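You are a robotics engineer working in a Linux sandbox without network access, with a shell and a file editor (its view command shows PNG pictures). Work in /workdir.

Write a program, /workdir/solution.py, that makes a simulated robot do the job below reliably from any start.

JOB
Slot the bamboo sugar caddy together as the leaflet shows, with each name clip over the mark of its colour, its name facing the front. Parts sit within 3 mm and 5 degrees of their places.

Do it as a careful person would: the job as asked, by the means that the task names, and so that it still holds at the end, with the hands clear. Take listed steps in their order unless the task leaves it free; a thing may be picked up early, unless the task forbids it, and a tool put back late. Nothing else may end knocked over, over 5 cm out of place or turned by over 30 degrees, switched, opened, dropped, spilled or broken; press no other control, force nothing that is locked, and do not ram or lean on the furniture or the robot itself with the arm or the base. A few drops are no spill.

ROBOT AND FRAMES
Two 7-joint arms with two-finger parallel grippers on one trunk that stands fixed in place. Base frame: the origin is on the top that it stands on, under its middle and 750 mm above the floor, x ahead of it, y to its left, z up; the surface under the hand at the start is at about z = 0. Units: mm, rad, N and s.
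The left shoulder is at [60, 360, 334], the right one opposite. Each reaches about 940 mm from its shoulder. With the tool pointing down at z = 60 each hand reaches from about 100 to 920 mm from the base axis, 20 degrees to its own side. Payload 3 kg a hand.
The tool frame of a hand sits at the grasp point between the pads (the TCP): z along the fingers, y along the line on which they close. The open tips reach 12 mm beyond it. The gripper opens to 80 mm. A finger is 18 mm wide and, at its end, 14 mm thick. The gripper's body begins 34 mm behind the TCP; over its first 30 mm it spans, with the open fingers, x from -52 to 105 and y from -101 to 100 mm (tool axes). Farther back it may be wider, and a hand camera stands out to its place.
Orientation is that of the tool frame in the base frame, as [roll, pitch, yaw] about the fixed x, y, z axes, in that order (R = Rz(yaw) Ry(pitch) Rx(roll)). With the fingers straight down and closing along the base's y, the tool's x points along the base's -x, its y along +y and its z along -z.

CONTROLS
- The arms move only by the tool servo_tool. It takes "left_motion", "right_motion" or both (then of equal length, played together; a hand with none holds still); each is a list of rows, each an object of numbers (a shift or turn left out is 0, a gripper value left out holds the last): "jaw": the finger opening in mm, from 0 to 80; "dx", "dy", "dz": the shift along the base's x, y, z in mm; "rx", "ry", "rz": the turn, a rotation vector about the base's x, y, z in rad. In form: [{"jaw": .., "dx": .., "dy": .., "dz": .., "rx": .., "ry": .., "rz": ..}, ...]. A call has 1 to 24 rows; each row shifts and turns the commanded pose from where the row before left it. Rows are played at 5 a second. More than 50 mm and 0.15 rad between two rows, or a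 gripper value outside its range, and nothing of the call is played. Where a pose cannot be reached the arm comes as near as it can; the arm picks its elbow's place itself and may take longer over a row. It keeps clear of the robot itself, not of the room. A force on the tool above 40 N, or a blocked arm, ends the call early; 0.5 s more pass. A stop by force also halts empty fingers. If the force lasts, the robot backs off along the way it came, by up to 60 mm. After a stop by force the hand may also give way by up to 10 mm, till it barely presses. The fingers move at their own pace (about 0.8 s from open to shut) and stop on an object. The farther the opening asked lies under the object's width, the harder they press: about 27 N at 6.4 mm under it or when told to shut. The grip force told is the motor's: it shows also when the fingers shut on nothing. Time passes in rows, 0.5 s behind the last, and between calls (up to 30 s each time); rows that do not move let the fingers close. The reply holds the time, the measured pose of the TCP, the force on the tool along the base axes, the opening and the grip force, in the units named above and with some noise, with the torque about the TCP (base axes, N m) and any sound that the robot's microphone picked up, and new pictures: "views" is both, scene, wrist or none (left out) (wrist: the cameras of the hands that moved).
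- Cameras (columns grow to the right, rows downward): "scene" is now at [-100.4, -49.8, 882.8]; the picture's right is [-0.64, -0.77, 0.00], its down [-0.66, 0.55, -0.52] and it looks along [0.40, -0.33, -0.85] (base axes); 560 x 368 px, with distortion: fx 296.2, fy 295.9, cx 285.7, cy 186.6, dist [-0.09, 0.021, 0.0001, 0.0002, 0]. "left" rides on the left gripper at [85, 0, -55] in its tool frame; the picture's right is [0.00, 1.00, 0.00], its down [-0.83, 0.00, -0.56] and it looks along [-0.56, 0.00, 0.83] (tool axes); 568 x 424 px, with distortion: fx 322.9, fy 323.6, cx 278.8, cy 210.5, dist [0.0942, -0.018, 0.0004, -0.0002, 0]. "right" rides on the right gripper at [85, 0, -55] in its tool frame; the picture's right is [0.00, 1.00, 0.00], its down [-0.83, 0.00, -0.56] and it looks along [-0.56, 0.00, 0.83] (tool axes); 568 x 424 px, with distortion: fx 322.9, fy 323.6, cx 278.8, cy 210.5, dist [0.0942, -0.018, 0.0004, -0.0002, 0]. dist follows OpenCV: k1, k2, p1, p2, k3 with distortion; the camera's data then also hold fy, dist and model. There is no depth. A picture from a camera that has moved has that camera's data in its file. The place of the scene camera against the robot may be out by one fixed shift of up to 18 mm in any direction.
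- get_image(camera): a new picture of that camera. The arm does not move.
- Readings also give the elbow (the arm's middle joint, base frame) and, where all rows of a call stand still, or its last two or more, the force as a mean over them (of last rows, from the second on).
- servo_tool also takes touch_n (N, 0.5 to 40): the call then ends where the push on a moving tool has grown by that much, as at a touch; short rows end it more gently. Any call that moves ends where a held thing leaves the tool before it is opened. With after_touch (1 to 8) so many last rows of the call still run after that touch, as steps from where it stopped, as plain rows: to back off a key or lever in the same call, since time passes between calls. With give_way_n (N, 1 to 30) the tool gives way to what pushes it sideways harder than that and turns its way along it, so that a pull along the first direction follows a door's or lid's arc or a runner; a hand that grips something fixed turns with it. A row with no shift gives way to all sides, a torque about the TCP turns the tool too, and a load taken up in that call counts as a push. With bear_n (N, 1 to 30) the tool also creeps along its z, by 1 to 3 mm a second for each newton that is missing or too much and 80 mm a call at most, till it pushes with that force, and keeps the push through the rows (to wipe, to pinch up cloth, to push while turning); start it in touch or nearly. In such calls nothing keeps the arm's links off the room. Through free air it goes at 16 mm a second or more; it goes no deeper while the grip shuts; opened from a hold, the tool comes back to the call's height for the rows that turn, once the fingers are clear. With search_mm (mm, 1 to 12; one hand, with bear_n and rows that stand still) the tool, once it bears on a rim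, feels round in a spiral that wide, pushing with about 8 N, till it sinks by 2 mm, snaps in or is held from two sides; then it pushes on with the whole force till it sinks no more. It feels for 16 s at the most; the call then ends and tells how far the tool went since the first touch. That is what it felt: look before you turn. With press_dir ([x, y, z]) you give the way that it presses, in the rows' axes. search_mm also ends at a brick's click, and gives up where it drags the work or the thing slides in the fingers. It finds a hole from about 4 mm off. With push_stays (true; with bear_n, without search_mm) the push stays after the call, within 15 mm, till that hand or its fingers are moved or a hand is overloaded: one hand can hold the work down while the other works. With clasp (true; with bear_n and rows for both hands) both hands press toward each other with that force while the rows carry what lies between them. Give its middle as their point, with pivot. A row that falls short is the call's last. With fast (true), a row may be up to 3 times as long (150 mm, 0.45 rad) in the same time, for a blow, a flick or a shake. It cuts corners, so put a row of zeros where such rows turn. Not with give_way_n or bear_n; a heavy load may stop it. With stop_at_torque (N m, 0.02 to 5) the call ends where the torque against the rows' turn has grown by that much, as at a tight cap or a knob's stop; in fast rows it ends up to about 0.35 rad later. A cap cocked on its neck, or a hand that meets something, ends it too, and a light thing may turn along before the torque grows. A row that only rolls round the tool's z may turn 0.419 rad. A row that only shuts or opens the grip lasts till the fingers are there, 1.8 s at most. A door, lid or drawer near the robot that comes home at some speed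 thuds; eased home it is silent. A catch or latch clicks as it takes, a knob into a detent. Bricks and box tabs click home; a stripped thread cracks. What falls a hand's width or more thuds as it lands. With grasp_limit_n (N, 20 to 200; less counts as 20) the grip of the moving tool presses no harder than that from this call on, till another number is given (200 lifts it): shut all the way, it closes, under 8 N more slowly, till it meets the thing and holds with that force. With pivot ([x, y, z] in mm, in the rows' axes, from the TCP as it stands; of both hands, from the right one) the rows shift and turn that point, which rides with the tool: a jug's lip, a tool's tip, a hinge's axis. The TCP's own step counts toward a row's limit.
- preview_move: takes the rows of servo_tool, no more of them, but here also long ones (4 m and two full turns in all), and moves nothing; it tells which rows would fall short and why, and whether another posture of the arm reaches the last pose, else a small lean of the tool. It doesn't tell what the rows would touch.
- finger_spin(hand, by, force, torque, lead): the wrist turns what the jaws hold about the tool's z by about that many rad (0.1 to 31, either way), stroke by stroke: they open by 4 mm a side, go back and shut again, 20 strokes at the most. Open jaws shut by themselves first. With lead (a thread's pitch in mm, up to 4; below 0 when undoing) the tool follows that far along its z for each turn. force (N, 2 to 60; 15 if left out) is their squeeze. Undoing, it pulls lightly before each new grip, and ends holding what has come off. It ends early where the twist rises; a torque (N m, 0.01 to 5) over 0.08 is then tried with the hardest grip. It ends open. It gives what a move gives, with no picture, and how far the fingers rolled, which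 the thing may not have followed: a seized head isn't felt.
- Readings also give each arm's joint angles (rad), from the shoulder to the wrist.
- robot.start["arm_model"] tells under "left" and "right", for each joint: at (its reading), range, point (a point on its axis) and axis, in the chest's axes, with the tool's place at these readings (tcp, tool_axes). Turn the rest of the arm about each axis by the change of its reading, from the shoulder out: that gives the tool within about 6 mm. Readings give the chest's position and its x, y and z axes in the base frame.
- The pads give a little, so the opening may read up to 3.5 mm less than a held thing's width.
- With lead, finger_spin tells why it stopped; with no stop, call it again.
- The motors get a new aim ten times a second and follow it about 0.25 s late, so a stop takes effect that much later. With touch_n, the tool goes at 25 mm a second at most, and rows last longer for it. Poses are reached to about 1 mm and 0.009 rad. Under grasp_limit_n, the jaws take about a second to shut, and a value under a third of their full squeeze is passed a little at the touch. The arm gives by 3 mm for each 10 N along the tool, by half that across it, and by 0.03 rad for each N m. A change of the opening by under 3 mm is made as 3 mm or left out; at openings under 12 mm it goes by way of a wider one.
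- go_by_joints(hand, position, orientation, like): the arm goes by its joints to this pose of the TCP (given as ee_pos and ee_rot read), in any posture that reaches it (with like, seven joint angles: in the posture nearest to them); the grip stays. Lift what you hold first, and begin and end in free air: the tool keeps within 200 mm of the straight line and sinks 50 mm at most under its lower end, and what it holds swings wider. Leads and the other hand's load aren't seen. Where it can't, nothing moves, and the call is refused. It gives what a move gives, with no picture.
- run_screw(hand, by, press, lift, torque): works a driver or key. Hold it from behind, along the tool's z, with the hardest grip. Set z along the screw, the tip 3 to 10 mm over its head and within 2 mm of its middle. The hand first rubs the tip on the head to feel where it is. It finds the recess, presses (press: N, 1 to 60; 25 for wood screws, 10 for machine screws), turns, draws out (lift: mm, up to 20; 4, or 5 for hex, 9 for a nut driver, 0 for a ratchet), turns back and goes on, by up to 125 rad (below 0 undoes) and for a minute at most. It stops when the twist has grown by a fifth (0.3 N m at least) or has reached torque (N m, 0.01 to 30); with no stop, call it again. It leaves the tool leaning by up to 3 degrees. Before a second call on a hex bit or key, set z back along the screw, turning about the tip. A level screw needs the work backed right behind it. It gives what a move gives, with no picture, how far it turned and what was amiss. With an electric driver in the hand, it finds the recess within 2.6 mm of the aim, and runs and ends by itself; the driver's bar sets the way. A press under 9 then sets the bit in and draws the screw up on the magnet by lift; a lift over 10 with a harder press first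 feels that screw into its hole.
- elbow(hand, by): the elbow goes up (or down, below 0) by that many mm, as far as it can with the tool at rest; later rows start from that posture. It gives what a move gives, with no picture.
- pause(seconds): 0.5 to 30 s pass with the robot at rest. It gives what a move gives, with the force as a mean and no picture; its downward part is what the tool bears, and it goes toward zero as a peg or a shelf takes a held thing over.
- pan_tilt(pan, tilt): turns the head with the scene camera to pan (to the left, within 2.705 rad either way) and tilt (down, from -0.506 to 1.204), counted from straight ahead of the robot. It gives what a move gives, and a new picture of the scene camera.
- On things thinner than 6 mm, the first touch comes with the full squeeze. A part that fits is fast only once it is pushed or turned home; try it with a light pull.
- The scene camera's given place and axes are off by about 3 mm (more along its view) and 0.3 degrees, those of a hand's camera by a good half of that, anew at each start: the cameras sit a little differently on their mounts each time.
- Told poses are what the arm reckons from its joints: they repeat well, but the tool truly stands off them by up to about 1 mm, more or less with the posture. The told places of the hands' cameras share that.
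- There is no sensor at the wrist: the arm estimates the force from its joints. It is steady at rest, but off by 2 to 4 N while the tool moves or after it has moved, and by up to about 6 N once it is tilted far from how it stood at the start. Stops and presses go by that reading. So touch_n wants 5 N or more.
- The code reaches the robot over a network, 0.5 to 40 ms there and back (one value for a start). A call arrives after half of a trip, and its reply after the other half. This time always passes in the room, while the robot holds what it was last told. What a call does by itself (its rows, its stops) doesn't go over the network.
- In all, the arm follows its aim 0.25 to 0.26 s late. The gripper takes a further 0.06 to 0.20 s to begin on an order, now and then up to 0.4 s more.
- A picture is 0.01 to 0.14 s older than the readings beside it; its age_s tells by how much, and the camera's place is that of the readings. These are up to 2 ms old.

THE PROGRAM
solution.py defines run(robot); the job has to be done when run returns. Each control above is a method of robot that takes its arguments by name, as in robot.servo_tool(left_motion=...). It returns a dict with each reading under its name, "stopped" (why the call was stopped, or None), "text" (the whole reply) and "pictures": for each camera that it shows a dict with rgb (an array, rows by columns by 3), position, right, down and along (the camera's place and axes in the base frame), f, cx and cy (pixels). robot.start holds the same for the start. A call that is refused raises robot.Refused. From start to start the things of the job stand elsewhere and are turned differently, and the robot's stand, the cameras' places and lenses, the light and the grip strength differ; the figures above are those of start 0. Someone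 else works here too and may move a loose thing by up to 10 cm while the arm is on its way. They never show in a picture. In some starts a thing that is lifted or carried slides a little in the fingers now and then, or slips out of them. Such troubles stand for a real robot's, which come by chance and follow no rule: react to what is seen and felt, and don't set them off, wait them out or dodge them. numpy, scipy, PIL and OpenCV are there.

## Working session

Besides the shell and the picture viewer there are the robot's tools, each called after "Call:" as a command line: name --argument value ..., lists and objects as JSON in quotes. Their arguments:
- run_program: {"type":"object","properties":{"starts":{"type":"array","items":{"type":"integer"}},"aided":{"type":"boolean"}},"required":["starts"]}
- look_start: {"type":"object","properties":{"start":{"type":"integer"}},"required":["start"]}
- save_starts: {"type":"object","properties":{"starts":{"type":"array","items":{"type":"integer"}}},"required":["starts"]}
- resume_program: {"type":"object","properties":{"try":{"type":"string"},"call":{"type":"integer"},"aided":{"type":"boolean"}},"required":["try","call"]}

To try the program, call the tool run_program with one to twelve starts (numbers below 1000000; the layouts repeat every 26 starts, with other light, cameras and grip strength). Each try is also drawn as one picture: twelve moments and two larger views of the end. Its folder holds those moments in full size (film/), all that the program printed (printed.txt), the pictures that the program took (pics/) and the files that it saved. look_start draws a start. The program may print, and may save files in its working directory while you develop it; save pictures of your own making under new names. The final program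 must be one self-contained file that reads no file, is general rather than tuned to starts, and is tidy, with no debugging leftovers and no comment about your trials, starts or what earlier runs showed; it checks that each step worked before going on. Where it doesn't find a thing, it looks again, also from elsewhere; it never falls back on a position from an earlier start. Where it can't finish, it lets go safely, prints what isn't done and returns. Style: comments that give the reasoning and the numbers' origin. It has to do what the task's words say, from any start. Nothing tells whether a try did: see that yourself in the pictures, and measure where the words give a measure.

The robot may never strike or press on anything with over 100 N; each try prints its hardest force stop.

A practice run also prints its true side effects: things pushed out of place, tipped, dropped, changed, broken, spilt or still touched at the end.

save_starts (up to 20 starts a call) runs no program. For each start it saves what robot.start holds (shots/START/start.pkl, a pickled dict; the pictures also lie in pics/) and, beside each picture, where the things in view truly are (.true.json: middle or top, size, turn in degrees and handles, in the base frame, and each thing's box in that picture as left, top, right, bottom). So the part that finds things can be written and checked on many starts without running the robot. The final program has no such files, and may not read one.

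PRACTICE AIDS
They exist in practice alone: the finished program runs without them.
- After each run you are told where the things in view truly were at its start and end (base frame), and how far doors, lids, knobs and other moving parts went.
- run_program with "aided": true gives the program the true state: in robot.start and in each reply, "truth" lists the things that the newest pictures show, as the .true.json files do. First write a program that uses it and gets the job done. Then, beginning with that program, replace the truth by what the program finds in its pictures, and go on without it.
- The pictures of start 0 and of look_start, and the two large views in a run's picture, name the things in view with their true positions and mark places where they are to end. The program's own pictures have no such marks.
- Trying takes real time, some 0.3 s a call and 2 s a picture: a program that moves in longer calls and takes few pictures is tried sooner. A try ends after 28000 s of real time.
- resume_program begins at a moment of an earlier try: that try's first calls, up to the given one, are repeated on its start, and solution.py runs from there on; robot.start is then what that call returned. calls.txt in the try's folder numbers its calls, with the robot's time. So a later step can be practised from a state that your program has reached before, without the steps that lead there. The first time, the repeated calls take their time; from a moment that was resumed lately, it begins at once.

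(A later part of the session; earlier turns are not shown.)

```bash
cd /workdir && sed -n 1,340p src/p8*.py
```

```text
# ---------------------------------------------------------------- the job

Grip = collections.namedtuple("Grip", "fuss at width")   # `at`: the TCP in the part's frame
Plan = collections.namedtuple("Plan", "cost grip seat short pick place")

EYE = np.array([85.0, 0, -55])    # the hand camera in the tool's axes
EYE_DIP = 55.7                    # with the fingers down it looks down by this many degrees
SPREAD = 10                       # the jaws open this much wider than a part

TOLERANCE = 3.0                   # the job allows a part to sit this many mm off its place
SEEN = 0.45                       # of the edge points of a thing that is there, more than this lie on edges

IN_SLOT = (2, 0.7, 1, 0.01, 0.005, 0.005)      # the play of a part in its holder or seat
STANDING = (2, 0.7, 0.05, 0.01, 1e-4, 0.005)   # the same, with its height taken as known
IN_JAWS = (0.01, 1.5, 0.01, 1e-4, 1e-4, 0.015)  # how the shutting jaws shift and turn it
IN_HAND = (1.5, 1, 2, 0.003, 0.03, 0.01)        # how it may have slid between the pads


def tint(rgb):
    """A colour's direction away from grey: the same in light and in shade."""
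    c = np.log(rgb) - np.log(rgb).mean()
    return c / (norm(c) + 0.1)


def grid(T, xs, ys, zs):
    """A grid of points on a body at T."""
    return apply(T, np.array(list(itertools.product(xs, ys, zs)), float))


def tool_pose(x, z, turn, lean):
    return flat(x, 0, z, turn) @ pose(R=rot(1, math.radians(lean)) @ DOWN)


def camera_pose(target, distance, bearing, dip, roll=0, up=0):
    """The tool's pose that has the target `up` degrees above the middle of its camera's picture."""
    sight = rot(2, math.radians(bearing)) @ rot(1, math.radians(dip))
    R = sight @ rot(0, math.radians(roll)) @ rot(1, math.radians(up - EYE_DIP)) @ DOWN
    return pose(target - distance * sight[:, 0] - R @ EYE, R)


def face_grips(top, xs, depths, width=PLATE):
    """Grips by the two faces, at xs along the part and with the TCP at the depths under its top.

    Off the middle the part's own weight may turn it between the pads, and a shallow grip forgives
    less sliding, so both count as fuss. A lean about the closing line helps the arm's reach.
    """
    return [Grip((x / 20) ** 2 + 0.5 * (depths[0] - deep) + (lean / 20) ** 2,
                 tool_pose(side * x, top - deep, turn, lean), width)
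            for lean in (0, 8, -8, 16, -16, 24, -24, 32, 40) for x in xs for side in ((1, -1) if x else (1,))
            for deep in depths for turn in (0, 180)]


def end_grips(clear):
    """Grips of a clip by its ends, the tips `clear` mm above the rail; a clip stands only 5 mm above it."""
    return [Grip(15 + (lean / 20) ** 2, tool_pose(0, clear + 2.5 * math.tan(math.radians(abs(lean))), turn, lean)
                 @ flat(0, 0, -TIP), 40.0) for lean in (0, 10, -10, 18, -18, 25, -25) for turn in (90, -90)]


class Part(Thing):
    """A part of the kit. It first meets the caddy `entry` above its seat; from `drop` above
    the seat down it is guided so well that it may be let go and slides home by its weight."""

    def __init__(self, name, shape, holder, home, grips, entry, drop, seats=()):
        super().__init__(name, shape, holder, home)
        self.holder, self.home = holder, home
        self.grips, self.entry, self.drop, self.seats = grips, entry, drop, seats
        self.bounds = np.array([shape.points.min(0), shape.points.max(0)])
        self.rim = grid(np.eye(4), np.linspace(*self.bounds[:, 0], 9), [0], self.bounds[:, 2])
        self.sure = True   # False while its place is assumed rather than seen


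class Moved(Trouble):
    """The base, a holder or the rail is not where it was."""

    def __init__(self, stand):
        super().__init__(f"the {stand.name} is not where it was")
        self.stand = stand


class Lost(Exception):
    """A step cannot be done, and trying again would not help."""


class Job:
    def __init__(self, robot):
        self.robot, self.scene = robot, Scene()
        self.arm, self.lookout = Arm(robot, "right"), Arm(robot, "left")
        self.base = Thing("caddy base", base_shape())
        self.fin_holder = Thing("fin holder", Shape(block(150, 190, 18)))
        self.wall_holder = Thing("wall holder", Shape(block(270, 274, 18)))
        self.rail = Thing("clip rail", Shape(block(270, 40, 7), Slab(box(-135, 135, 7, 40), PLATE)))
        # Homes are the holders' slots, measured like the shapes. A fin first meets the caddy with its tabs,
        # a wall and the sign at the top of the sides there, and a clip with its long leg.
        self.fins = [Part(f"fin {i + 1}", fin_shape(), self.fin_holder, flat(0, y, 18), face_grips(75, [0], [8]),
                          entry=11, drop=4, seats=[flat(0, place, FLOOR)])
                     for i, (y, place) in enumerate(zip((65, 0, -65), FIN_PLACES[::-1]))]
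        self.walls = [Part(f"{name} cross wall", wall_shape(height), self.wall_holder, flat(x, 0, 5, 90),
                           face_grips(height, [0, 29, 43, 72, 87], [8, 3]),
                           entry, drop, seats=[flat(place, 0, FLOOR, deg) for deg in (90, -90)])
                      for name, height, entry, drop, x, place in (("high", 100, 135, 40, -115, -82),
                                                                  ("middle", 75, 78, 32, -35, 0),
                                                                  ("low", 50, 50, 28, 115, 82))]
        self.sign = Part("header sign", sign_shape(), self.wall_holder, flat(45, 0, 5, 90),
                         face_grips(54, [0, 30, 60, 85], [10, 3]),
                         entry=34, drop=8, seats=[flat(-82, 0, 117, deg) for deg in (90, -90)])
        self.clips = [Part("name clip", clip_shape(), self.rail, flat(x, 0, 40),
                           face_grips(5, [0], [8, 4, 0], 11.5) + end_grips(0.7), entry=24, drop=10)
                      for x in (-105, -35, 35, 105)]
        self.parts = [*self.fins, *self.walls, self.sign, *self.clips]
        self.vouched = []     # stands that were thought to have moved in this step, but had not
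        self.posted = False   # whether the left camera stands over the work
        self.rear = -140.0    # the elbow keeps ahead of this x: behind the robot are a wall and a window
        self.vantages = itertools.cycle([(0, 0), (50, 70), (-40, -60)])   # a failed survey is redone from elsewhere

    # ------------------------------------------------------------ getting about

    def obstacles(self, but=None):
        """Points on all that stands on the board: the upper edges, and a curtain down from them."""
        tops = [apply(t.T, t.shape.points[t.shape.edges[:, 2:, 2].max(1) > 0.3])
                for t in self.scene.things if t is not but and t.on is not self.arm.hand]
        if not tops:
            return np.array([[0.0, 0, 0]])
        points = np.concatenate([np.concatenate(tops) - (0, 0, down) for down in range(0, 180, 8)])
        return points[points[:, 2] > 0]

    def load(self):
        return next((p for p in self.parts if p.on is self.arm.hand), None)

    def feel(self):
        """Makes sure that the fingers still have their part, if any, between them."""
        part = self.load()
        if part and self.arm.width < 2:
            part.on, part.at, part.sure = part.holder, part.home, False
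            raise Trouble("it has slipped from the fingers")

    def bulk(self):
        return Bulk(self.arm.width, self.load())

    def rise(self):
        """Lifts the right hand till it and its load are 25 mm above the highest thing on the board."""
        lack = self.obstacles()[:, 2].max() + 25 - apply(self.arm.aim, self.bulk().corners)[:, 2].min()
        through = lack < 3 or self.arm.move(raised(self.arm.aim, lack), step=30)
        self.feel()
        if not through:
            raise Trouble("the hand was stopped on its way up")

    def make_way(self):
        """Moves the left hand up and over to its own side, out of the right arm's way."""
        T, self.posted = self.lookout.aim, False
        if T[1, 3] < 250:
            up = pose((*T[:2, 3], max(T[2, 3], 370)), T[:3, :3])
            self.lookout.move(up, pose((540, 260, 370), T[:3, :3]))
        if self.lookout.hand.T[1, 3] < 150:
            raise Trouble("the left hand cannot make way")

    def travel(self, q):
        self.make_way()
        for stop in route(self.arm.q, q, self.bulk(), self.obstacles()[::3], self.rear):
            self.arm.swing(stop)
        self.arm.rest()

    def look(self, target, distance, dips, bearings, sights=None):
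        """A picture of the target from the easiest of the given directions (degrees), earlier ones preferred.

        Above all, nothing should hide the points `sights`.
        """
        points, options = self.obstacles()[::3], []
        for (i, dip), (j, bearing), back in itertools.product(enumerate(dips), enumerate(bearings), (0, 100)):
            T = camera_pose(target, distance + back, bearing, dip)
            Q = postures(T)
            if len(Q) and self.bulk().gap(T, points) > 35:
                cost = strain(Q, self.rear) + 0.2 * norm(Q - self.arm.q, axis=1)
                hidden = 0 if sights is None else self.scene.hidden(apply(T, EYE), sights)
                options.append((cost.min() + i + 0.3 * j + back / 12 + 100 * hidden, Q[cost.argmin()]))
        if not options:
            raise Trouble("there is no place to look from")
        self.travel(min(options, key=lambda o: o[0])[1])
        return self.arm.view()

    def look_down(self, x, y):
        return self.look((x, y, 0), 430, (88, 78, 68), (0, 90, -90, 45, -45, 135, -135))

    def look_at_front(self, sights=None):
        bearings = heading(self.base.T) + 180 + np.array([0, 15, -15, 30, -30, 50, -50])
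        return self.look(apply(self.base.T, np.array([FRONT, 0, 30])), 275, (54, 61, 68, 75), bearings, sights)

    def post_lookout(self, T):
        """Brings the left camera to where it sees the caddy and the face of a part at T.

        The hand that holds a plate sees it edge on, and so cannot tell how it has slid between the pads.
        """
        target, busy, options = self.base.T[:3, 3] + (0, 0, 130), skeleton(self.arm.q), []
        for bearing, distance, roll in itertools.product(range(205, 270, 15), (470, 550), (0, 30, 60, 90)):
            Q = postures(MIRROR @ camera_pose(target, distance, bearing, 29, roll, 8) @ MIRROR)
            if len(Q):
                cost = strain(Q, self.rear) + 0.2 * norm(Q - self.lookout.q, axis=1)
                q = Q[cost.argmin()]
                room = norm(skeleton(q)[:, None] * (1, -1, 1) - busy, axis=2).min() - 140
                askew = math.cos(math.radians(bearing - heading(T)))
                if room > 40:
                    options.append((cost.min() + 10 * askew ** 2 + distance / 50 + (max(90 - room, 0) / 15) ** 2, q))
        if options:
            self.lookout.swing(min(options, key=lambda o: o[0])[1])
            self.lookout.rest()
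            self.posted = True

    # ------------------------------------------------------------ finding

    def survey(self):
        """Finds base, holders and rail in the right arm's work area, and trues the camera on them."""
        # Three pictures cover the area. A fourth, from farther out, shows what stands close behind the caddy.
        dx, dy = next(self.vantages)
        views = [self.look_down(x + dx, y + dy) for x, y in ((360, -190), (360, -460), (360, -730), (520, -460))]
        stands = (self.base, self.wall_holder, self.fin_holder, self.rail)
        self.scene.things, self.arm.camera.at = [], np.eye(4)
        for stand in stands:
            self.scene.things += [stand] + [p for p in self.parts if p.on is stand]
            self.scene.search(views, stand, (380, -460), (250, 500))
        # The walls and the sign share one holder; their heights and lengths tell which stands in which slot.
        plates = [*self.walls, self.sign]
        self.scene.choose(views, plates, itertools.permutations(plate.home for plate in plates))
        for plate in plates:
            plate.home = plate.at
        # The holders stand on a board at the counter's front edge, 580 mm from its back.
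        self.rear = (self.fin_holder.T[0, 3] + self.wall_holder.T[0, 3]) / 2 - 555
        # The close looks come from the other side, so the camera's error shifts things the other way in them.
        first = [stand.at for stand in stands]
        names, front = self.read_names(), self.look_at_front()
        self.follow(self.base, front, trued=False)
        for stand, at in zip(stands, first):
            halfway = at @ nudge(apart(at, stand.at) / 2)
            stand.at = raised(halfway, BOARD - halfway[2, 3])
        free = {**{stand: ON_BOARD for stand in stands}, self.arm.camera: MOUNT}
        self.scene.fit([*views, names, front], free, (8, 6, 4, 3, 2, 2))
        for seen, stand in [([names], self.rail), ([front], self.base), *[(views, stand) for stand in stands]]:
            if self.scene.share(seen, stand) < SEEN:
                raise Trouble(f"the pictures disagree about the {stand.name}")

    def patch(self, view, points):
        """The colours of the points."""
        if view.open_to(points, self.scene.bodies()).mean() < 0.9:
            raise Trouble("a clip or a mark is out of sight")
        return view.sample(view.rgb, view.project(points)[None])[0] + 1

    def read_names(self):
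        """Reads each clip's colour, and turns its frame so that the lettered face is at -y."""
        side = -1 if apply(inv(self.rail.T), self.base.T[:3, 3])[1] > 0 else 1
        bearing = heading(self.rail.T) - 90 * side
        view = self.look(apply(self.rail.T, np.array([0, 0, 35])), 270, (50, 58), bearing + np.array([0, 20, -20]))
        self.follow(self.rail, view, trued=False)
        for clip in self.clips:
            x = clip.at[0, 3]
            face = self.patch(view, grid(self.rail.T @ flat(x, 0, 40), range(-16, 17), [6 * side], range(-13, 1)))
            clip.colour = np.median(self.patch(view, grid(clip.T, range(-14, 15, 2), (-2, 0, 2), [5.2])), 0)
            # White letters make a part of the face much paler than the rest of it.
            pale = face.min(1) / face.max(1)
            lettered = np.percentile(pale, 92) - np.percentile(pale, 25) > 0.1
            clip.at = clip.home = flat(x, 0, 40, 0 if lettered == (side < 0) else 180)
        return view

    def read_marks(self):
        """Gives each clip its seat: over the mark whose colour is most like its own."""
        def spots():
            return [grid(self.base.T, [FRONT + 0.5], range(y - 9, y + 10, 2), (6.5, 8, 9.5)) for y in BAYS]

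        view = self.look_at_front(np.concatenate(spots()))
        self.follow(self.base, view)
        marks = [np.median(self.patch(view, points), 0) for points in spots()]
        unlike = np.array([[norm(tint(c.colour) - tint(m)) for m in marks] for c in self.clips])
        order = min(itertools.permutations(range(4)), key=lambda o: unlike[range(4), o].sum())
        for clip, i in zip(self.clips, order):
            clip.seats = [flat(82, BAYS[i], FLOOR + 50, 90)]

    def follow(self, stand, view, trued=True):
        """Brings the place of the base, a holder or the rail up to date; raises Moved if it has left it."""
        if self.scene.support([view], self.scene.riders(stand))[1] < 60:
            return   # too few of its edge points are in sight to tell anything
        # Till the camera is trued, its error may show a thing some 15 mm off from one side to the other.
        before, spans, slack = (stand.at, NUDGED, 6) if trued else (stand.at, (17, 17, 7, 0, 0, 0), 22)
        self.scene.snap([view], stand, spans)
        self.scene.fit([view], {stand: NEARBY})
        if norm(apart(before, stand.at)[:2]) > slack or self.scene.agreement([view], stand) < 0.35:
            stand.at = before
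            if stand not in self.vouched:
                raise Moved(stand)

    def refind(self, stand):
        """Looks for a stand within 160 mm of its last place, from above and then from either side."""
        before, views = stand.at, []
        for aside in (0, 120, -120):
            views.append(self.look_down(before[0, 3], before[1, 3] + aside))
            self.scene.search(views, stand, before[:2, 3], (160, 160))
            if norm(apart(before, stand.at) / (4, 4, 4, 1, 1, 0.03)) < 1:
                # It has not moved: the picture that said so was too dark, and will be so again on the next try.
                return self.vouched.append(stand)
            if self.scene.share(views, stand) > SEEN:
                return
            stand.at = before
        raise Trouble(f"the {stand.name} is not to be found")

    def spot(self, part, views):
        """Measures a part that has dropped to the pose it is given, or has stuck up to 30 mm above that."""
        at = part.at
        share = self.scene.track(views, part, IN_SLOT, (0, 10, 20, 30))
        part.sure = share > SEEN
        if part not in self.clips and self.off(part) < TOLERANCE:
            part.at = at   # its slots place a plate better than the pictures do
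        return share

    def seek(self, part):
        """Looks whether a part is in its seat or in its holder; if need be, once more from higher up."""
        for dips in ((55, 65, 75), (80, 88)):
            finds = []
            for stand, at in ((self.base, part.seats[0]), (part.holder, part.home)):
                part.on, part.at, part.sure = stand, at, False
                view = self.look(part.T[:3, 3], 330, dips, heading(part.T) + np.array([90, -90, 60, -60, 120, -120]))
                self.follow(stand, view)
                if stand is self.rail:   # a clip may stand anywhere on it that the others leave free
                    ways = [way for way in np.arange(-120, 121, 2) - at[0, 3]
                            if all(abs(way - other) > 38 for other in self.neighbours(part))]
                    self.scene.choose([view], [part], [[flat(way, 0) @ at] for way in ways])
                finds.append((self.spot(part, [view]), stand, part.at))
                part.sure = False
            # An empty seat has edges much like the part's, so the better of the two matches counts.
            share, part.on, part.at = max(finds, key=lambda find: find[0])
            part.sure = share > SEEN
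            if part.sure:
                return
        raise Lost(f"the {part.name} is neither in its seat nor in its holder")

    def neighbours(self, clip):
        """How far along the rail the other clips stand from this one."""
        return [c.at[0, 3] - clip.at[0, 3] for c in self.clips if c.on is self.rail and c is not clip]

    def off(self, part):
        """By how many mm the part's corners at most stand off their places in the caddy.

        Slots and sides leave a plate less play along itself than a picture can tell, so that counts for clips only.
```

```bash
cd /workdir && sed -n 340,670p src/p8*.py
```

```text
        Slots and sides leave a plate less play along itself than a picture can tell, so that counts for clips only.
        """
        if part.on is not self.base or not part.sure:
            return math.inf
        rim, counts = part.rim, (part in self.clips, 1, 1)
        return min(norm((apply(inv(seat) @ part.at, rim) - rim) * counts, axis=1).max() for seat in part.seats)

    # ------------------------------------------------------------ planning a part's way

    def landing(self, part, T, grip, points, drop=0):
        """Cost, top posture and release height for the hand that holds the part at T."""
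        tool = T @ grip.at
        # The part travels 25 mm above the highest thing on the board.
        rise = points[:, 2].max() + 25 - T[2, 3] - part.bounds[0, 2]
        cost, q = column(tool, rise, self.rear, apply(inv(grip.at), part.rim))
        best = (math.inf, 0)
        if cost < 40:
            near = points[(norm(points[:, :2] - tool[:2, 3], axis=1) < 200) & (points[:, 2] > tool[2, 3] - 45)]
            near = np.concatenate([near, points[:1]])
            for short in range(0, drop + 1, 2):
                body, tips = (gap(raised(tool, short), b, near) for b in (HOUSING, finger_boxes(grip.width + SPREAD)))
                if body > 2.5 and tips > 0.4:
                    best = min(best, ((max(6 - body, 0) / 2) ** 2 + max(2.5 - tips, 0) ** 2 + short / 25, short))
                if body > 6 and tips > 2.5:
                    break
        return cost + best[0], q, best[1]

    def plan(self, part, home=None):
        """The grip and the seat with which the part is taken and put in with the least strain.

        With `home`, it goes to that pose in its holder instead. Where there is no way, the grip is None.
        """
        stand, seats, drop = (self.base, part.seats, part.drop) if home is None else (part.holder, [home], 0)
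        points, held = self.obstacles(but=part), part is self.load()
        best = Plan(40, *[None] * 5)
        for grip in [Grip(0, inv(part.at), self.arm.width)] if held else sorted(part.grips, key=lambda g: g.fuss):
            if grip.fuss >= best.cost or (not held and gap(grip.at, HOUSING, part.shape.points) < 6):
                continue
            cost, pick, _ = (0, self.arm.q, 0) if held else self.landing(part, part.T, grip, points)
            for seat in seats:
                if grip.fuss + cost < best.cost:
                    more, place, short = self.landing(part, stand.T @ seat, grip, points, drop)
                    if more < math.inf:
                        total = grip.fuss + cost + more + 0.1 * norm(place - pick)
                        best = min(best, Plan(total, grip, seat, short, pick, place), key=lambda p: p.cost)
        return best

    # ------------------------------------------------------------ handling a part

    def straddle(self, part, grip, q):
        """Brings the open fingers down on either side of a standing part, from the posture q above it."""
        arm = self.arm
        self.travel(q)
        self.follow(part.on, arm.view())
        if not arm.move(raised(part.T @ grip.at, 45), jaw=grip.width + SPREAD):
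            raise Trouble("the hand was stopped above it")
        view = arm.view()
        self.follow(part.on, view)
        # Edge on, a plate's height shows only in its width, and the dark slot under it adds to that.
        self.scene.fit([view], {part: STANDING}, (6, 4))
        part.sure = self.scene.track([view], part, STANDING, (0,), spans=(4, 0, 0, 0, 0, 0)) > SEEN
        if not part.sure:
            raise Trouble("it does not stand where it did")
        arm.move(part.T @ grip.at, step=5, touch=7)
        if (arm.hand.T - part.T @ grip.at)[2, 3] > 2:
            raise Trouble("the fingers met something")

    def rearrange(self, clip):
        """Makes a clip easier to fit: pushes it to an end of the rail, turns it round on it, or both.

        With the caddy close to the rail, the hand has room across the rail only beyond the caddy's corner,
        and only leaning away from it. That lean may be just the wrong one for the clip's seat.
        """
        here, others, about, offers = clip.at, self.neighbours(clip), flat(0, 0, 0, 180), []
        for way in (0, -115 - here[0, 3], 115 - here[0, 3]):
            if way == 0 or not any(min(way, 0) - 45 < other < max(way, 0) + 45 for other in others):
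                clip.at, toll = flat(way, 0) @ here, 3 if way else 0
                offers.append((toll + self.plan(clip).cost, way, False))
                toll += 3 + self.plan(clip, clip.at @ about).cost
                clip.at = clip.at @ about
                offers.append((toll + self.plan(clip).cost, way, True))
        clip.at = here
        _, way, turn = min(offers)
        if way:
            self.shunt(clip, way)
        if turn and (plan := self.plan(clip, clip.at @ about)).grip:
            self.pick(clip, plan)
            clip.home = plan.seat
            self.put_back(clip)

    def shunt(self, clip, way):
        """Pushes a clip that many mm along the rail."""
        arm, points, pushes = self.arm, self.obstacles(but=clip), []
        for grip in end_grips(1.8):   # a tip that rubs on the rail would drag it along
            stops = [self.landing(clip, self.rail.T @ flat(x, 0) @ clip.at, grip, points)
                     for x in np.linspace(0, way, 5)]
            pushes.append((grip.fuss + max(stop[0] for stop in stops), grip, stops[0][1]))
        cost, grip, q = min(pushes, key=lambda p: p[0])
        if cost == math.inf:
            return
        self.straddle(clip, grip, q)
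        # One open finger does the pushing, once it has closed the gap of half the spread.
        along, play, begin = self.rail.T[:3, 0] * np.sign(way), SPREAD / 2, arm.hand.T[:3, 3]
        arm.move(pose(along * (abs(way) + play)) @ arm.aim, step=5, touch=7)
        gone = max((arm.hand.T[:3, 3] - begin) @ along - play, 0)
        clip.at = clip.home = flat(gone * np.sign(way), 0) @ clip.at
        arm.move(pose(-play * along) @ arm.aim)
        self.rise()

    def pick(self, part, plan):
        """Grips a part and lifts it. If it slides on the way out of its slot, it is set back and let go."""
        arm = self.arm
        self.straddle(part, plan.grip, plan.pick)
        arm.grip(0)
        stood, low, width = (part.on, part.at), arm.aim, arm.width
        if abs(width - plan.grip.width) < 2.5:
            part.hand_over(arm.hand)
            self.scene.fit([arm.view()], {part: IN_JAWS}, (14, 9, 6, 4, 3))
            # The opening is steady to 0.1 mm, and pads that hold only by their ends give more than that.
            if arm.move(raised(low, 28), step=7) and arm.width > width - 0.15:
                return self.rise()
            if arm.width > 2:
                arm.move(low, step=4, touch=6)
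                if (arm.hand.T - low)[2, 3] < 3:   # had it slid, it would have touched down sooner
                    return self.rise()
        arm.grip(plan.grip.width + SPREAD)
        part.on, part.at = stood
        raise Trouble("it slips from the fingers")

    def side_views(self):
        """The left camera's picture, trued on the caddy, so that what it shows is measured against that."""
        if not self.posted:
            return []
        view, caddy = self.lookout.view(self.arm), self.scene.riders(self.base)
        self.scene.snap([view], self.lookout.camera, (0, 0, 0, 0.012, 0.012, 0), caddy)
        self.scene.fit([view], {self.lookout.camera: MOUNT}, things=caddy)
        return [view]

    def gauge(self, part):
        """Measures how the held part hangs over the caddy."""
        self.feel()
        own = self.arm.view()
        self.follow(self.base, own)
        self.scene.fit([own], {part: IN_JAWS}, (9, 6, 4))
        self.scene.track([own, *self.side_views()], part, IN_HAND, (0, -10, -20))

    def sink(self, part, T, step=2.5):
        """Lowers the held part to the pose T, and returns by how much it falls short.

        A brush with a bevel ends a move too, so it goes on for as long as it gets deeper by more than
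        the arm gives.
        """
        while True:
            before = part.T[2, 3]
            through = self.arm.move(T @ inv(part.at), step=step, touch=15)
            self.feel()
            height = part.T[2, 3]
            if through or height - T[2, 3] < 2.5 or before - height < 2.5:
                return height - T[2, 3]

    def enter(self, part, plan, aside):
        """Feeds the held part into its slots, `aside` off its middle; False if it has caught."""
        arm = self.arm

        def above(height, along=0.0, slant=0.0):
            return self.base.T @ plan.seat @ pose((along + aside, 0, height), rot(1, slant))

        # A wall has about a millimetre of play between the sides. If an end lands on one, the wall turns
        # between the pads and wedges. So it goes in on a slant, one end 8 mm ahead of the other, each
        # kept 1.2 mm towards the middle as it passes the side's top.
        shy, slant = (1.2, 0.035) if part in self.walls else (0, 0)
        # The high wall stands in line with the sign's slots, so its ends meet the sides at their roots.
        gate = SIGN_ROOT - FLOOR if part is self.walls[0] else part.entry
        if not arm.move(above(part.entry + 10, -shy, slant) @ inv(part.at), step=25):
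            return False
        self.gauge(part)
        arm.move(above(part.entry + 7, -shy, slant) @ inv(part.at), step=5)
        for height, along, tilt in ((-1, -shy, slant), (-1, shy, slant), (-6, shy, 0), (-8, 0, 0)):
            if self.sink(part, above(gate + height, along, tilt)) > 3:
                return False
        if part not in self.clips:
            before = part.at
            self.scene.track(self.side_views(), part, IN_HAND, (0,))
            if abs(apart(before, part.at)[4]) * part.bounds[1, 0] > 3:
                return False
            part.at = before
        # If the hand has room to go all the way, it aims 2 mm past the seat; the arm's give takes that up with 7 N.
        depth = plan.short or -2
        return depth + self.sink(part, above(depth), step=4) < part.drop + 3

    def insert(self, part, plan):
        arm = self.arm
        self.travel(plan.place)
        self.post_lookout(self.base.T @ plan.seat)
        self.gauge(part)
        for aside in (0, 0, 1, -1):
            if self.enter(part, plan, aside):
                return self.release(part, self.base, plan.seat)
            arm.move(raised(arm.aim, (self.base.T @ plan.seat)[2, 3] + part.entry + 20 - part.T[2, 3]), step=8)
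            self.gauge(part)
        raise Trouble("it does not go in")

    def release(self, part, stand, at):
        self.arm.grip(self.arm.width + SPREAD)
        part.on, part.at = stand, at
        self.arm.move(raised(self.arm.aim, 40), step=15)

    def check(self, part):
        """Looks whether a part that was let go has slid home."""
        own, part.sure = self.arm.view(), False
        self.follow(self.base, own)
        self.spot(part, [own, *self.side_views()])
        self.rise()
        if self.off(part) >= TOLERANCE:
            part.sure = False   # so it gets a second look, from elsewhere, before it is taken out again
            raise Trouble("it is not seen to slide home")

    def put_back(self, part):
        """Sets the held part into its holder."""
        plan = self.plan(part, part.home)
        if not plan.grip:
            raise Trouble("there is no way back to its holder")
        self.travel(plan.place)
        self.follow(part.holder, self.arm.view())
        self.arm.move(raised(part.holder.T @ part.home, 45) @ inv(part.at), step=25)
        view = self.arm.view()
        self.follow(part.holder, view)
        self.scene.track([view], part, IN_HAND, (0, -10))
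        if self.sink(part, part.holder.T @ part.home, step=4) > 6:
            raise Trouble("it does not go back into its holder")
        self.release(part, part.holder, part.home)
        self.rise()

    def let_go(self):
        """Frees the hand after a step has failed: its part goes back, or else is set down where it hangs."""
        part = self.load()
        if part:
            try:
                self.insist(self.put_back, part, tries=3)
            except Lost:
                self.arm.move(raised(self.arm.aim, -part.T[2, 3]), step=5, touch=7)
                self.release(part, None, part.T)

    # ------------------------------------------------------------ the whole job

    def insist(self, step, *arguments, tries=7):
        """Takes a step till it works out. Between the tries it finds again what someone has moved."""
        trouble, self.vouched = None, []
        for _ in range(tries):
            try:
                if trouble:
                    self.rise()
                if isinstance(trouble, Moved):
                    self.refind(trouble.stand)
                return step(*arguments)
            except Trouble as new:
                trouble = new
        raise Lost(trouble)

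    def fit_in(self, part, within=TOLERANCE):
        """Brings a part into its seat, from wherever it is, unless it is within so many mm of it."""
        if not part.sure:
            self.seek(part)
        if self.off(part) < within:
            return
        if part is self.load() and not self.plan(part).grip:
            self.put_back(part)
        plan = self.plan(part)
        if part.on is self.rail and plan.cost > 8:
            self.rearrange(part)
            plan = self.plan(part)
        if not plan.grip:
            raise Lost("the hand cannot reach it or its place")
        if part is not self.load():
            try:
                self.pick(part, plan)
            except Moved:
                raise
            except Trouble:
                # It may now sit askew on an end of its slot, so it is measured anew, and other grips get a chance.
                part.sure = False
                part.grips = [g._replace(fuss=g.fuss + 2) if g is plan.grip else g for g in part.grips]
                raise
        self.insert(part, plan)
        self.check(part)

    def inspect(self, clips):
        """Measures the clips from the front, where a shift along the wall shows best."""
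        view = self.look_at_front()
        self.follow(self.base, view)
        for clip in clips:
            clip.sure = self.scene.track([view], clip, IN_SLOT, (0,)) > SEEN

    def work(self):
        self.insist(self.survey)
        # The leaflet's order. Each plate slots over those before it, so the job ends with one that fails.
        for part in [*self.fins, *self.walls, self.sign]:
            self.insist(self.fit_in, part)
        self.insist(self.read_marks)
        # The caddy's high back is what stands in the hand's way, so the clip farthest from it goes first.
        back = apply(self.base.T, np.array([-FRONT, 0, 0]))
        clips = sorted(self.clips, key=lambda c: -norm(c.T[:3, 3] - back))
        # Nothing stops a clip along its wall, so one that is seen to be 2 mm off is set again.
        for _ in range(3):
            for clip in list(clips):
                try:
                    self.insist(self.fit_in, clip, 2)
                except Lost as reason:
                    print(f"A {clip.name} cannot be fitted: {reason}")
                    clips.remove(clip)
                    self.let_go()
                    self.rise()
            self.insist(self.inspect, clips)
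            if all(self.off(clip) < 2 for clip in clips):
                return


def run(robot):
    job = Job(robot)
    try:
        job.work()
    except (Trouble, Lost, robot.Refused) as reason:
        print(f"The job is broken off: {reason}")
        job.let_go()
        job.arm.move(raised(job.arm.aim, 50))
    undone = [part.name for part in job.parts if job.off(part) >= TOLERANCE]
    print(f"Not in place: {', '.join(undone)}." if undone else "All parts were seen in their places.")
```

```bash
cd /workdir && ls runs/024_start63 | grep -v -E '^(v|o)[0-9]' | head; ls runs | tail -n 12; ls runs/024_start63/film | head -20; sed -n 150,165p runs/024_start63/calls.txt | cut -c1-260; cat devhook.py | head -120
```

```text
calls.txt
film
film.png
log.txt
pics
printed.txt
solution.py
023_start73
023_start74
023_start75
023_start76
024_start52
024_start63
024_start65
024_start73
024_start76
024_start78
024_start81
024_start93
00_0s.png
01_48s.png
02_66s.png
03_86s.png
04_105s.png
05_121s.png
06_143s.png
07_160s.png
08_189s.png
09_227s.png
10_255s.png
11_290s.png
150 255.5 s get_image
151 257.5 s servo_tool
152 257.5 s get_image
153 260.5 s servo_tool
154 261.8 s servo_tool
155 261.8 s get_image
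156 263.8 s servo_tool
157 265.7 s servo_tool
158 267.1 s go_by_joints
159 270.0 s go_by_joints
160 271.0 s pause
161 271.0 s get_image
162 274.3 s go_by_joints
163 275.3 s pause
164 275.3 s get_image
165 281.5 s go_by_joints
# ---- development logging
import time, pickle, functools, sys, re, traceback
np.set_printoptions(precision=1, suppress=True, linewidth=200)
_J = [None]; _N = [0]; _LOG = open('log.txt', 'w')
def L(*a):
    print(re.sub(r'(?<=\S) +', ' ', ' '.join(map(str, a))).replace('[ ', '[').replace('-0. ', '0. '), file=_LOG); _LOG.flush()
def d6(A, B):
    v = apart(A, B); return np.r_[v[:3], np.degrees(v[3:])]
def _in(*names):
    f = sys._getframe()
    while f:
        if f.f_code.co_name in names: return True
        f = f.f_back
def _wrap(cls, name, after, before=None):
    f = getattr(cls, name)
    @functools.wraps(f)
    def g(self, *a, **k):
        t0 = time.process_time(); b = before(self, *a, **k) if before else None
        r = f(self, *a, **k); after(self, r, b, time.process_time() - t0, *a, **k); return r
    setattr(cls, name, g)
class _R:
    def __init__(s, r): s._r = r; s.n = 0; s.t = 0; s.truth = []; s.F = s.M = None
    def __getattr__(s, n):
        f = getattr(s._r, n)
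        if n in ('start', 'Refused'): return f
        def g(**k):
            s.n += 1
            try: r = f(**k)
            except s._r.Refused as e:
                L('   REFUSED', n, e); raise
            s.t = r.get('t', s.t)
            if 'right_contact_force' in r: s.F = np.array(r['right_contact_force']); s.M = r['right_moment']
            if r.get('truth'): s.truth = r['truth']
            snd = [l for l in r.get('text', '').split('\n') if 'sound' in l.lower() or 'heard' in l.lower()]
            if snd: L('   SOUND', snd, 'call', s.n)
            if r.get('stopped'): L('   STOP', 'touch' if 'as much as' in r['stopped'] else r['stopped'][:110], 'call', s.n)
            return r
        return g
def _overlay(v, name):
    sc = _J[0].scene; s = 1.5
    im = cv2.resize(np.clip(v.rgb * 220 / np.percentile(v.rgb, 98), 0, 255).astype(np.uint8), None, fx=s, fy=s, interpolation=cv2.INTER_CUBIC)
    if sc.things:
        for _, E, o in sc.sightings([v], sc.things):
            miss, w = v.misses(E, 3)
            for u, m, ww in zip(v.project(E[:, 0]), miss, w):
                cv2.circle(im, tuple(np.round(((u + .5) * s - .5) * 8).astype(int)), 6, (0, 255, 0) if ww * np.exp(-.5 * m ** 2) > .4 else (255, 0, 0), -1, cv2.LINE_AA, 3)
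    cv2.imwrite(f'{name}.jpg', im[..., ::-1])
def _truth(t):
    c = apply(t.T, (t.shape.points.min(0) + t.shape.points.max(0)) / 2)
    m = [x for x in _J[0].robot.truth if x['name'].split()[-1] in t.name.split() and (t.name.split()[-1] not in ('wall', 'holder') or x['name'] == t.name)]
    if not m: return ''
    x = min(m, key=lambda x: norm(x['centre'] - c))
    return f"T {(x['centre'] - c) @ t.T[:3, :3]} tilt {x['tilt']}/{math.degrees(math.asin(t.T[2, 0])):.1f}"
def _key(t):
    j = _J[0]; al = [j.base, j.wall_holder, j.fin_holder, j.rail, j.arm.hand] + j.parts
    return None if t is None else next(i for i, o in enumerate(al) if o is t)
def _view(self, v, b, dt, *a):
    _N[0] += 1; v.n = _N[0]; j = _J[0]
    v.state = dict(rgb=v.rgb.astype(np.uint8), told=v.told, f=v.f, centre=v.centre, dist=v.dist, side=self.side, call=j.robot.n, rear=j.rear,
                   arms=[(x.hand.T, x.width, x.camera.at, x.aim, x.q) for x in (j.arm, j.lookout)], seats=[p.seats for p in j.parts], 
                   things=[(_key(t), _key(t.on), t.at) for t in j.scene.things], truth=j.robot.truth)
    pickle.dump(v.state, open(f'v{v.n:03d}.pkl', 'wb'))
    L(f' view {v.n} {self.side} call {j.robot.n} t {j.robot.t}')
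_wrap(Arm, 'view', _view)
def _move(s, r, b, dt, *Ts, **k):
    T = Ts[-1]
    if s.side == 'right': L('  move', T[:3, 3], k.get('touch', ''), 'err', s.hand.T[:3, 3] - T[:3, 3], np.degrees(apart(T, s.hand.T)[3:]), 'F', s.robot.F, s.robot.M, 'w', s.width)
_wrap(Arm, 'move', _move)
_wrap(Arm, 'swing', lambda s, r, b, dt, q, *a: L('  swing', s.side, s.hand.T[:3, 3], np.round(q, 2).tolist(), 'dq', round(np.abs(q - s.q).max(), 2), 'w', s.width))
_wrap(Arm, 'grip', lambda s, r, b, dt, w: L('  grip', w, s.width, 'F', s.robot.F))
def _fit(s, r, b, dt, views, free, *a, things=None):
    if _in('search', 'track'): return
    for t, at in zip(free, b):
        if t.shape is None:
            h, c = s.support(views, things or s.things)
            L('   fit', t.name, apart(np.eye(4), t.at) * (1, 1, 1, 1e3, 1e3, 1e3), f'{h / max(c, 1):.2f} of {c}'); continue
        sup = ' '.join(f'{h / max(c, 1):.2f}of{c}' for h, c in (s.support([v], s.riders(t)) for v in (views if len(views) < 3 else views[:1])))
        L('   fit', t.name, d6(at, t.at), sup, *((f'agr {s.agreement(views, t):.2f}', t.T[:3, 3], round(heading(t.T), 1)) if t.on is None else ()), _truth(t))
    for v in views: _overlay(v, f'o{v.n:03d}')
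_wrap(Scene, 'fit', _fit, lambda s, views, free, *a, **k: [t.at for t in free])
def _snap(s, r, b, dt, views, t, *a):
    if not _in('search', 'track') and norm(d6(b, t.at)) > 0.05: L('   snap', t.name, d6(b, t.at))
_wrap(Scene, 'snap', _snap, lambda s, views, t, *a, **k: t.at)
_wrap(Scene, 'search', lambda s, r, b, dt, views, t, *a: L('   search', t.name, t.T[:3, 3], round(heading(t.T), 1), round(s.share(views, t), 2), f'{dt:.1f}s'))
def _track(s, r, b, dt, views, t, *a, **k):
    L('   track', t.name, d6(b, t.at), f'{r:.2f}', [round(float(s.share([v], t)), 2) for v in views], _truth(t), f'off {min(norm(apply(t.at, corners([t.bounds])) - apply(st, corners([t.bounds])), axis=1).max() for st in t.seats):.1f}' if t.on is _J[0].base else '')
    for v in views: _overlay(v, f'o{v.n:03d}')
_wrap(Scene, 'track', _track, lambda s, views, t, *a, **k: t.at)
for _n in ('shunt', 'rearrange', 'let_go', 'seek', 'inspect', 'refind', 'put_back'): _wrap(Job, _n, lambda *a, **k: None, (lambda n: lambda s, *a: L('== ' + n, *[x for x in a if isinstance(x, float)]))(_n))
_wrap(Job, 'plan', lambda s, p, b, dt, part, *a: L('== plan none', part.name) if p.grip is None else L('== plan', part.name, f'cost {p.cost:.1f} fuss {p.grip.fuss:.1f} short {p.short}', p.grip.at[:3, 3], 'lean', round(math.degrees(math.asin(p.grip.at[2, 0]))), f'w {p.grip.width} {dt:.1f}s'))
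_wrap(Job, 'read_marks', lambda s, r, b, dt: L('   clips', [(round(heading(c.at)), int(c.seats[0][1, 3])) for c in s.clips]))
_wrap(Job, 'patch', lambda s, r, b, dt, *a: L('   patch', np.median(r, 0), round(float(np.subtract(*np.percentile(r.min(1) / r.max(1), (92, 25)))), 2)))
_wrap(Job, 'enter', lambda s, r, b, dt, *a: L('  ENTER', r))
_wrap(Job, '__init__', lambda s, r, b, dt, robot: _J.__setitem__(0, s))
_wrap(Trouble, '__init__', lambda s, r, b, dt, *a: L('  TROUBLE', *a))
def _restore(j, s):
    al = [j.base, j.wall_holder, j.fin_holder, j.rail, j.arm.hand] + j.parts; j.scene.things = []
    for k, on, at in s['things']:
        t = al[k]; t.on = None if on is None else al[on]; t.at = at; j.scene.things.append(t)
    for x, (T, w, cam, aim, q) in zip((j.arm, j.lookout), s['arms']): x.hand.at, x.width, x.camera.at, x.aim, x.q = T, w, cam, aim, q
    for p, seats in zip(j.parts, s['seats']): p.seats = seats
    j.rear = s['rear']
_run = run
def run(robot):
    try: _run(_R(robot))
    finally:
        j = _J[0]; print('calls', j.robot.n, 't', j.robot.t, 'cpu', round(time.process_time()))
```

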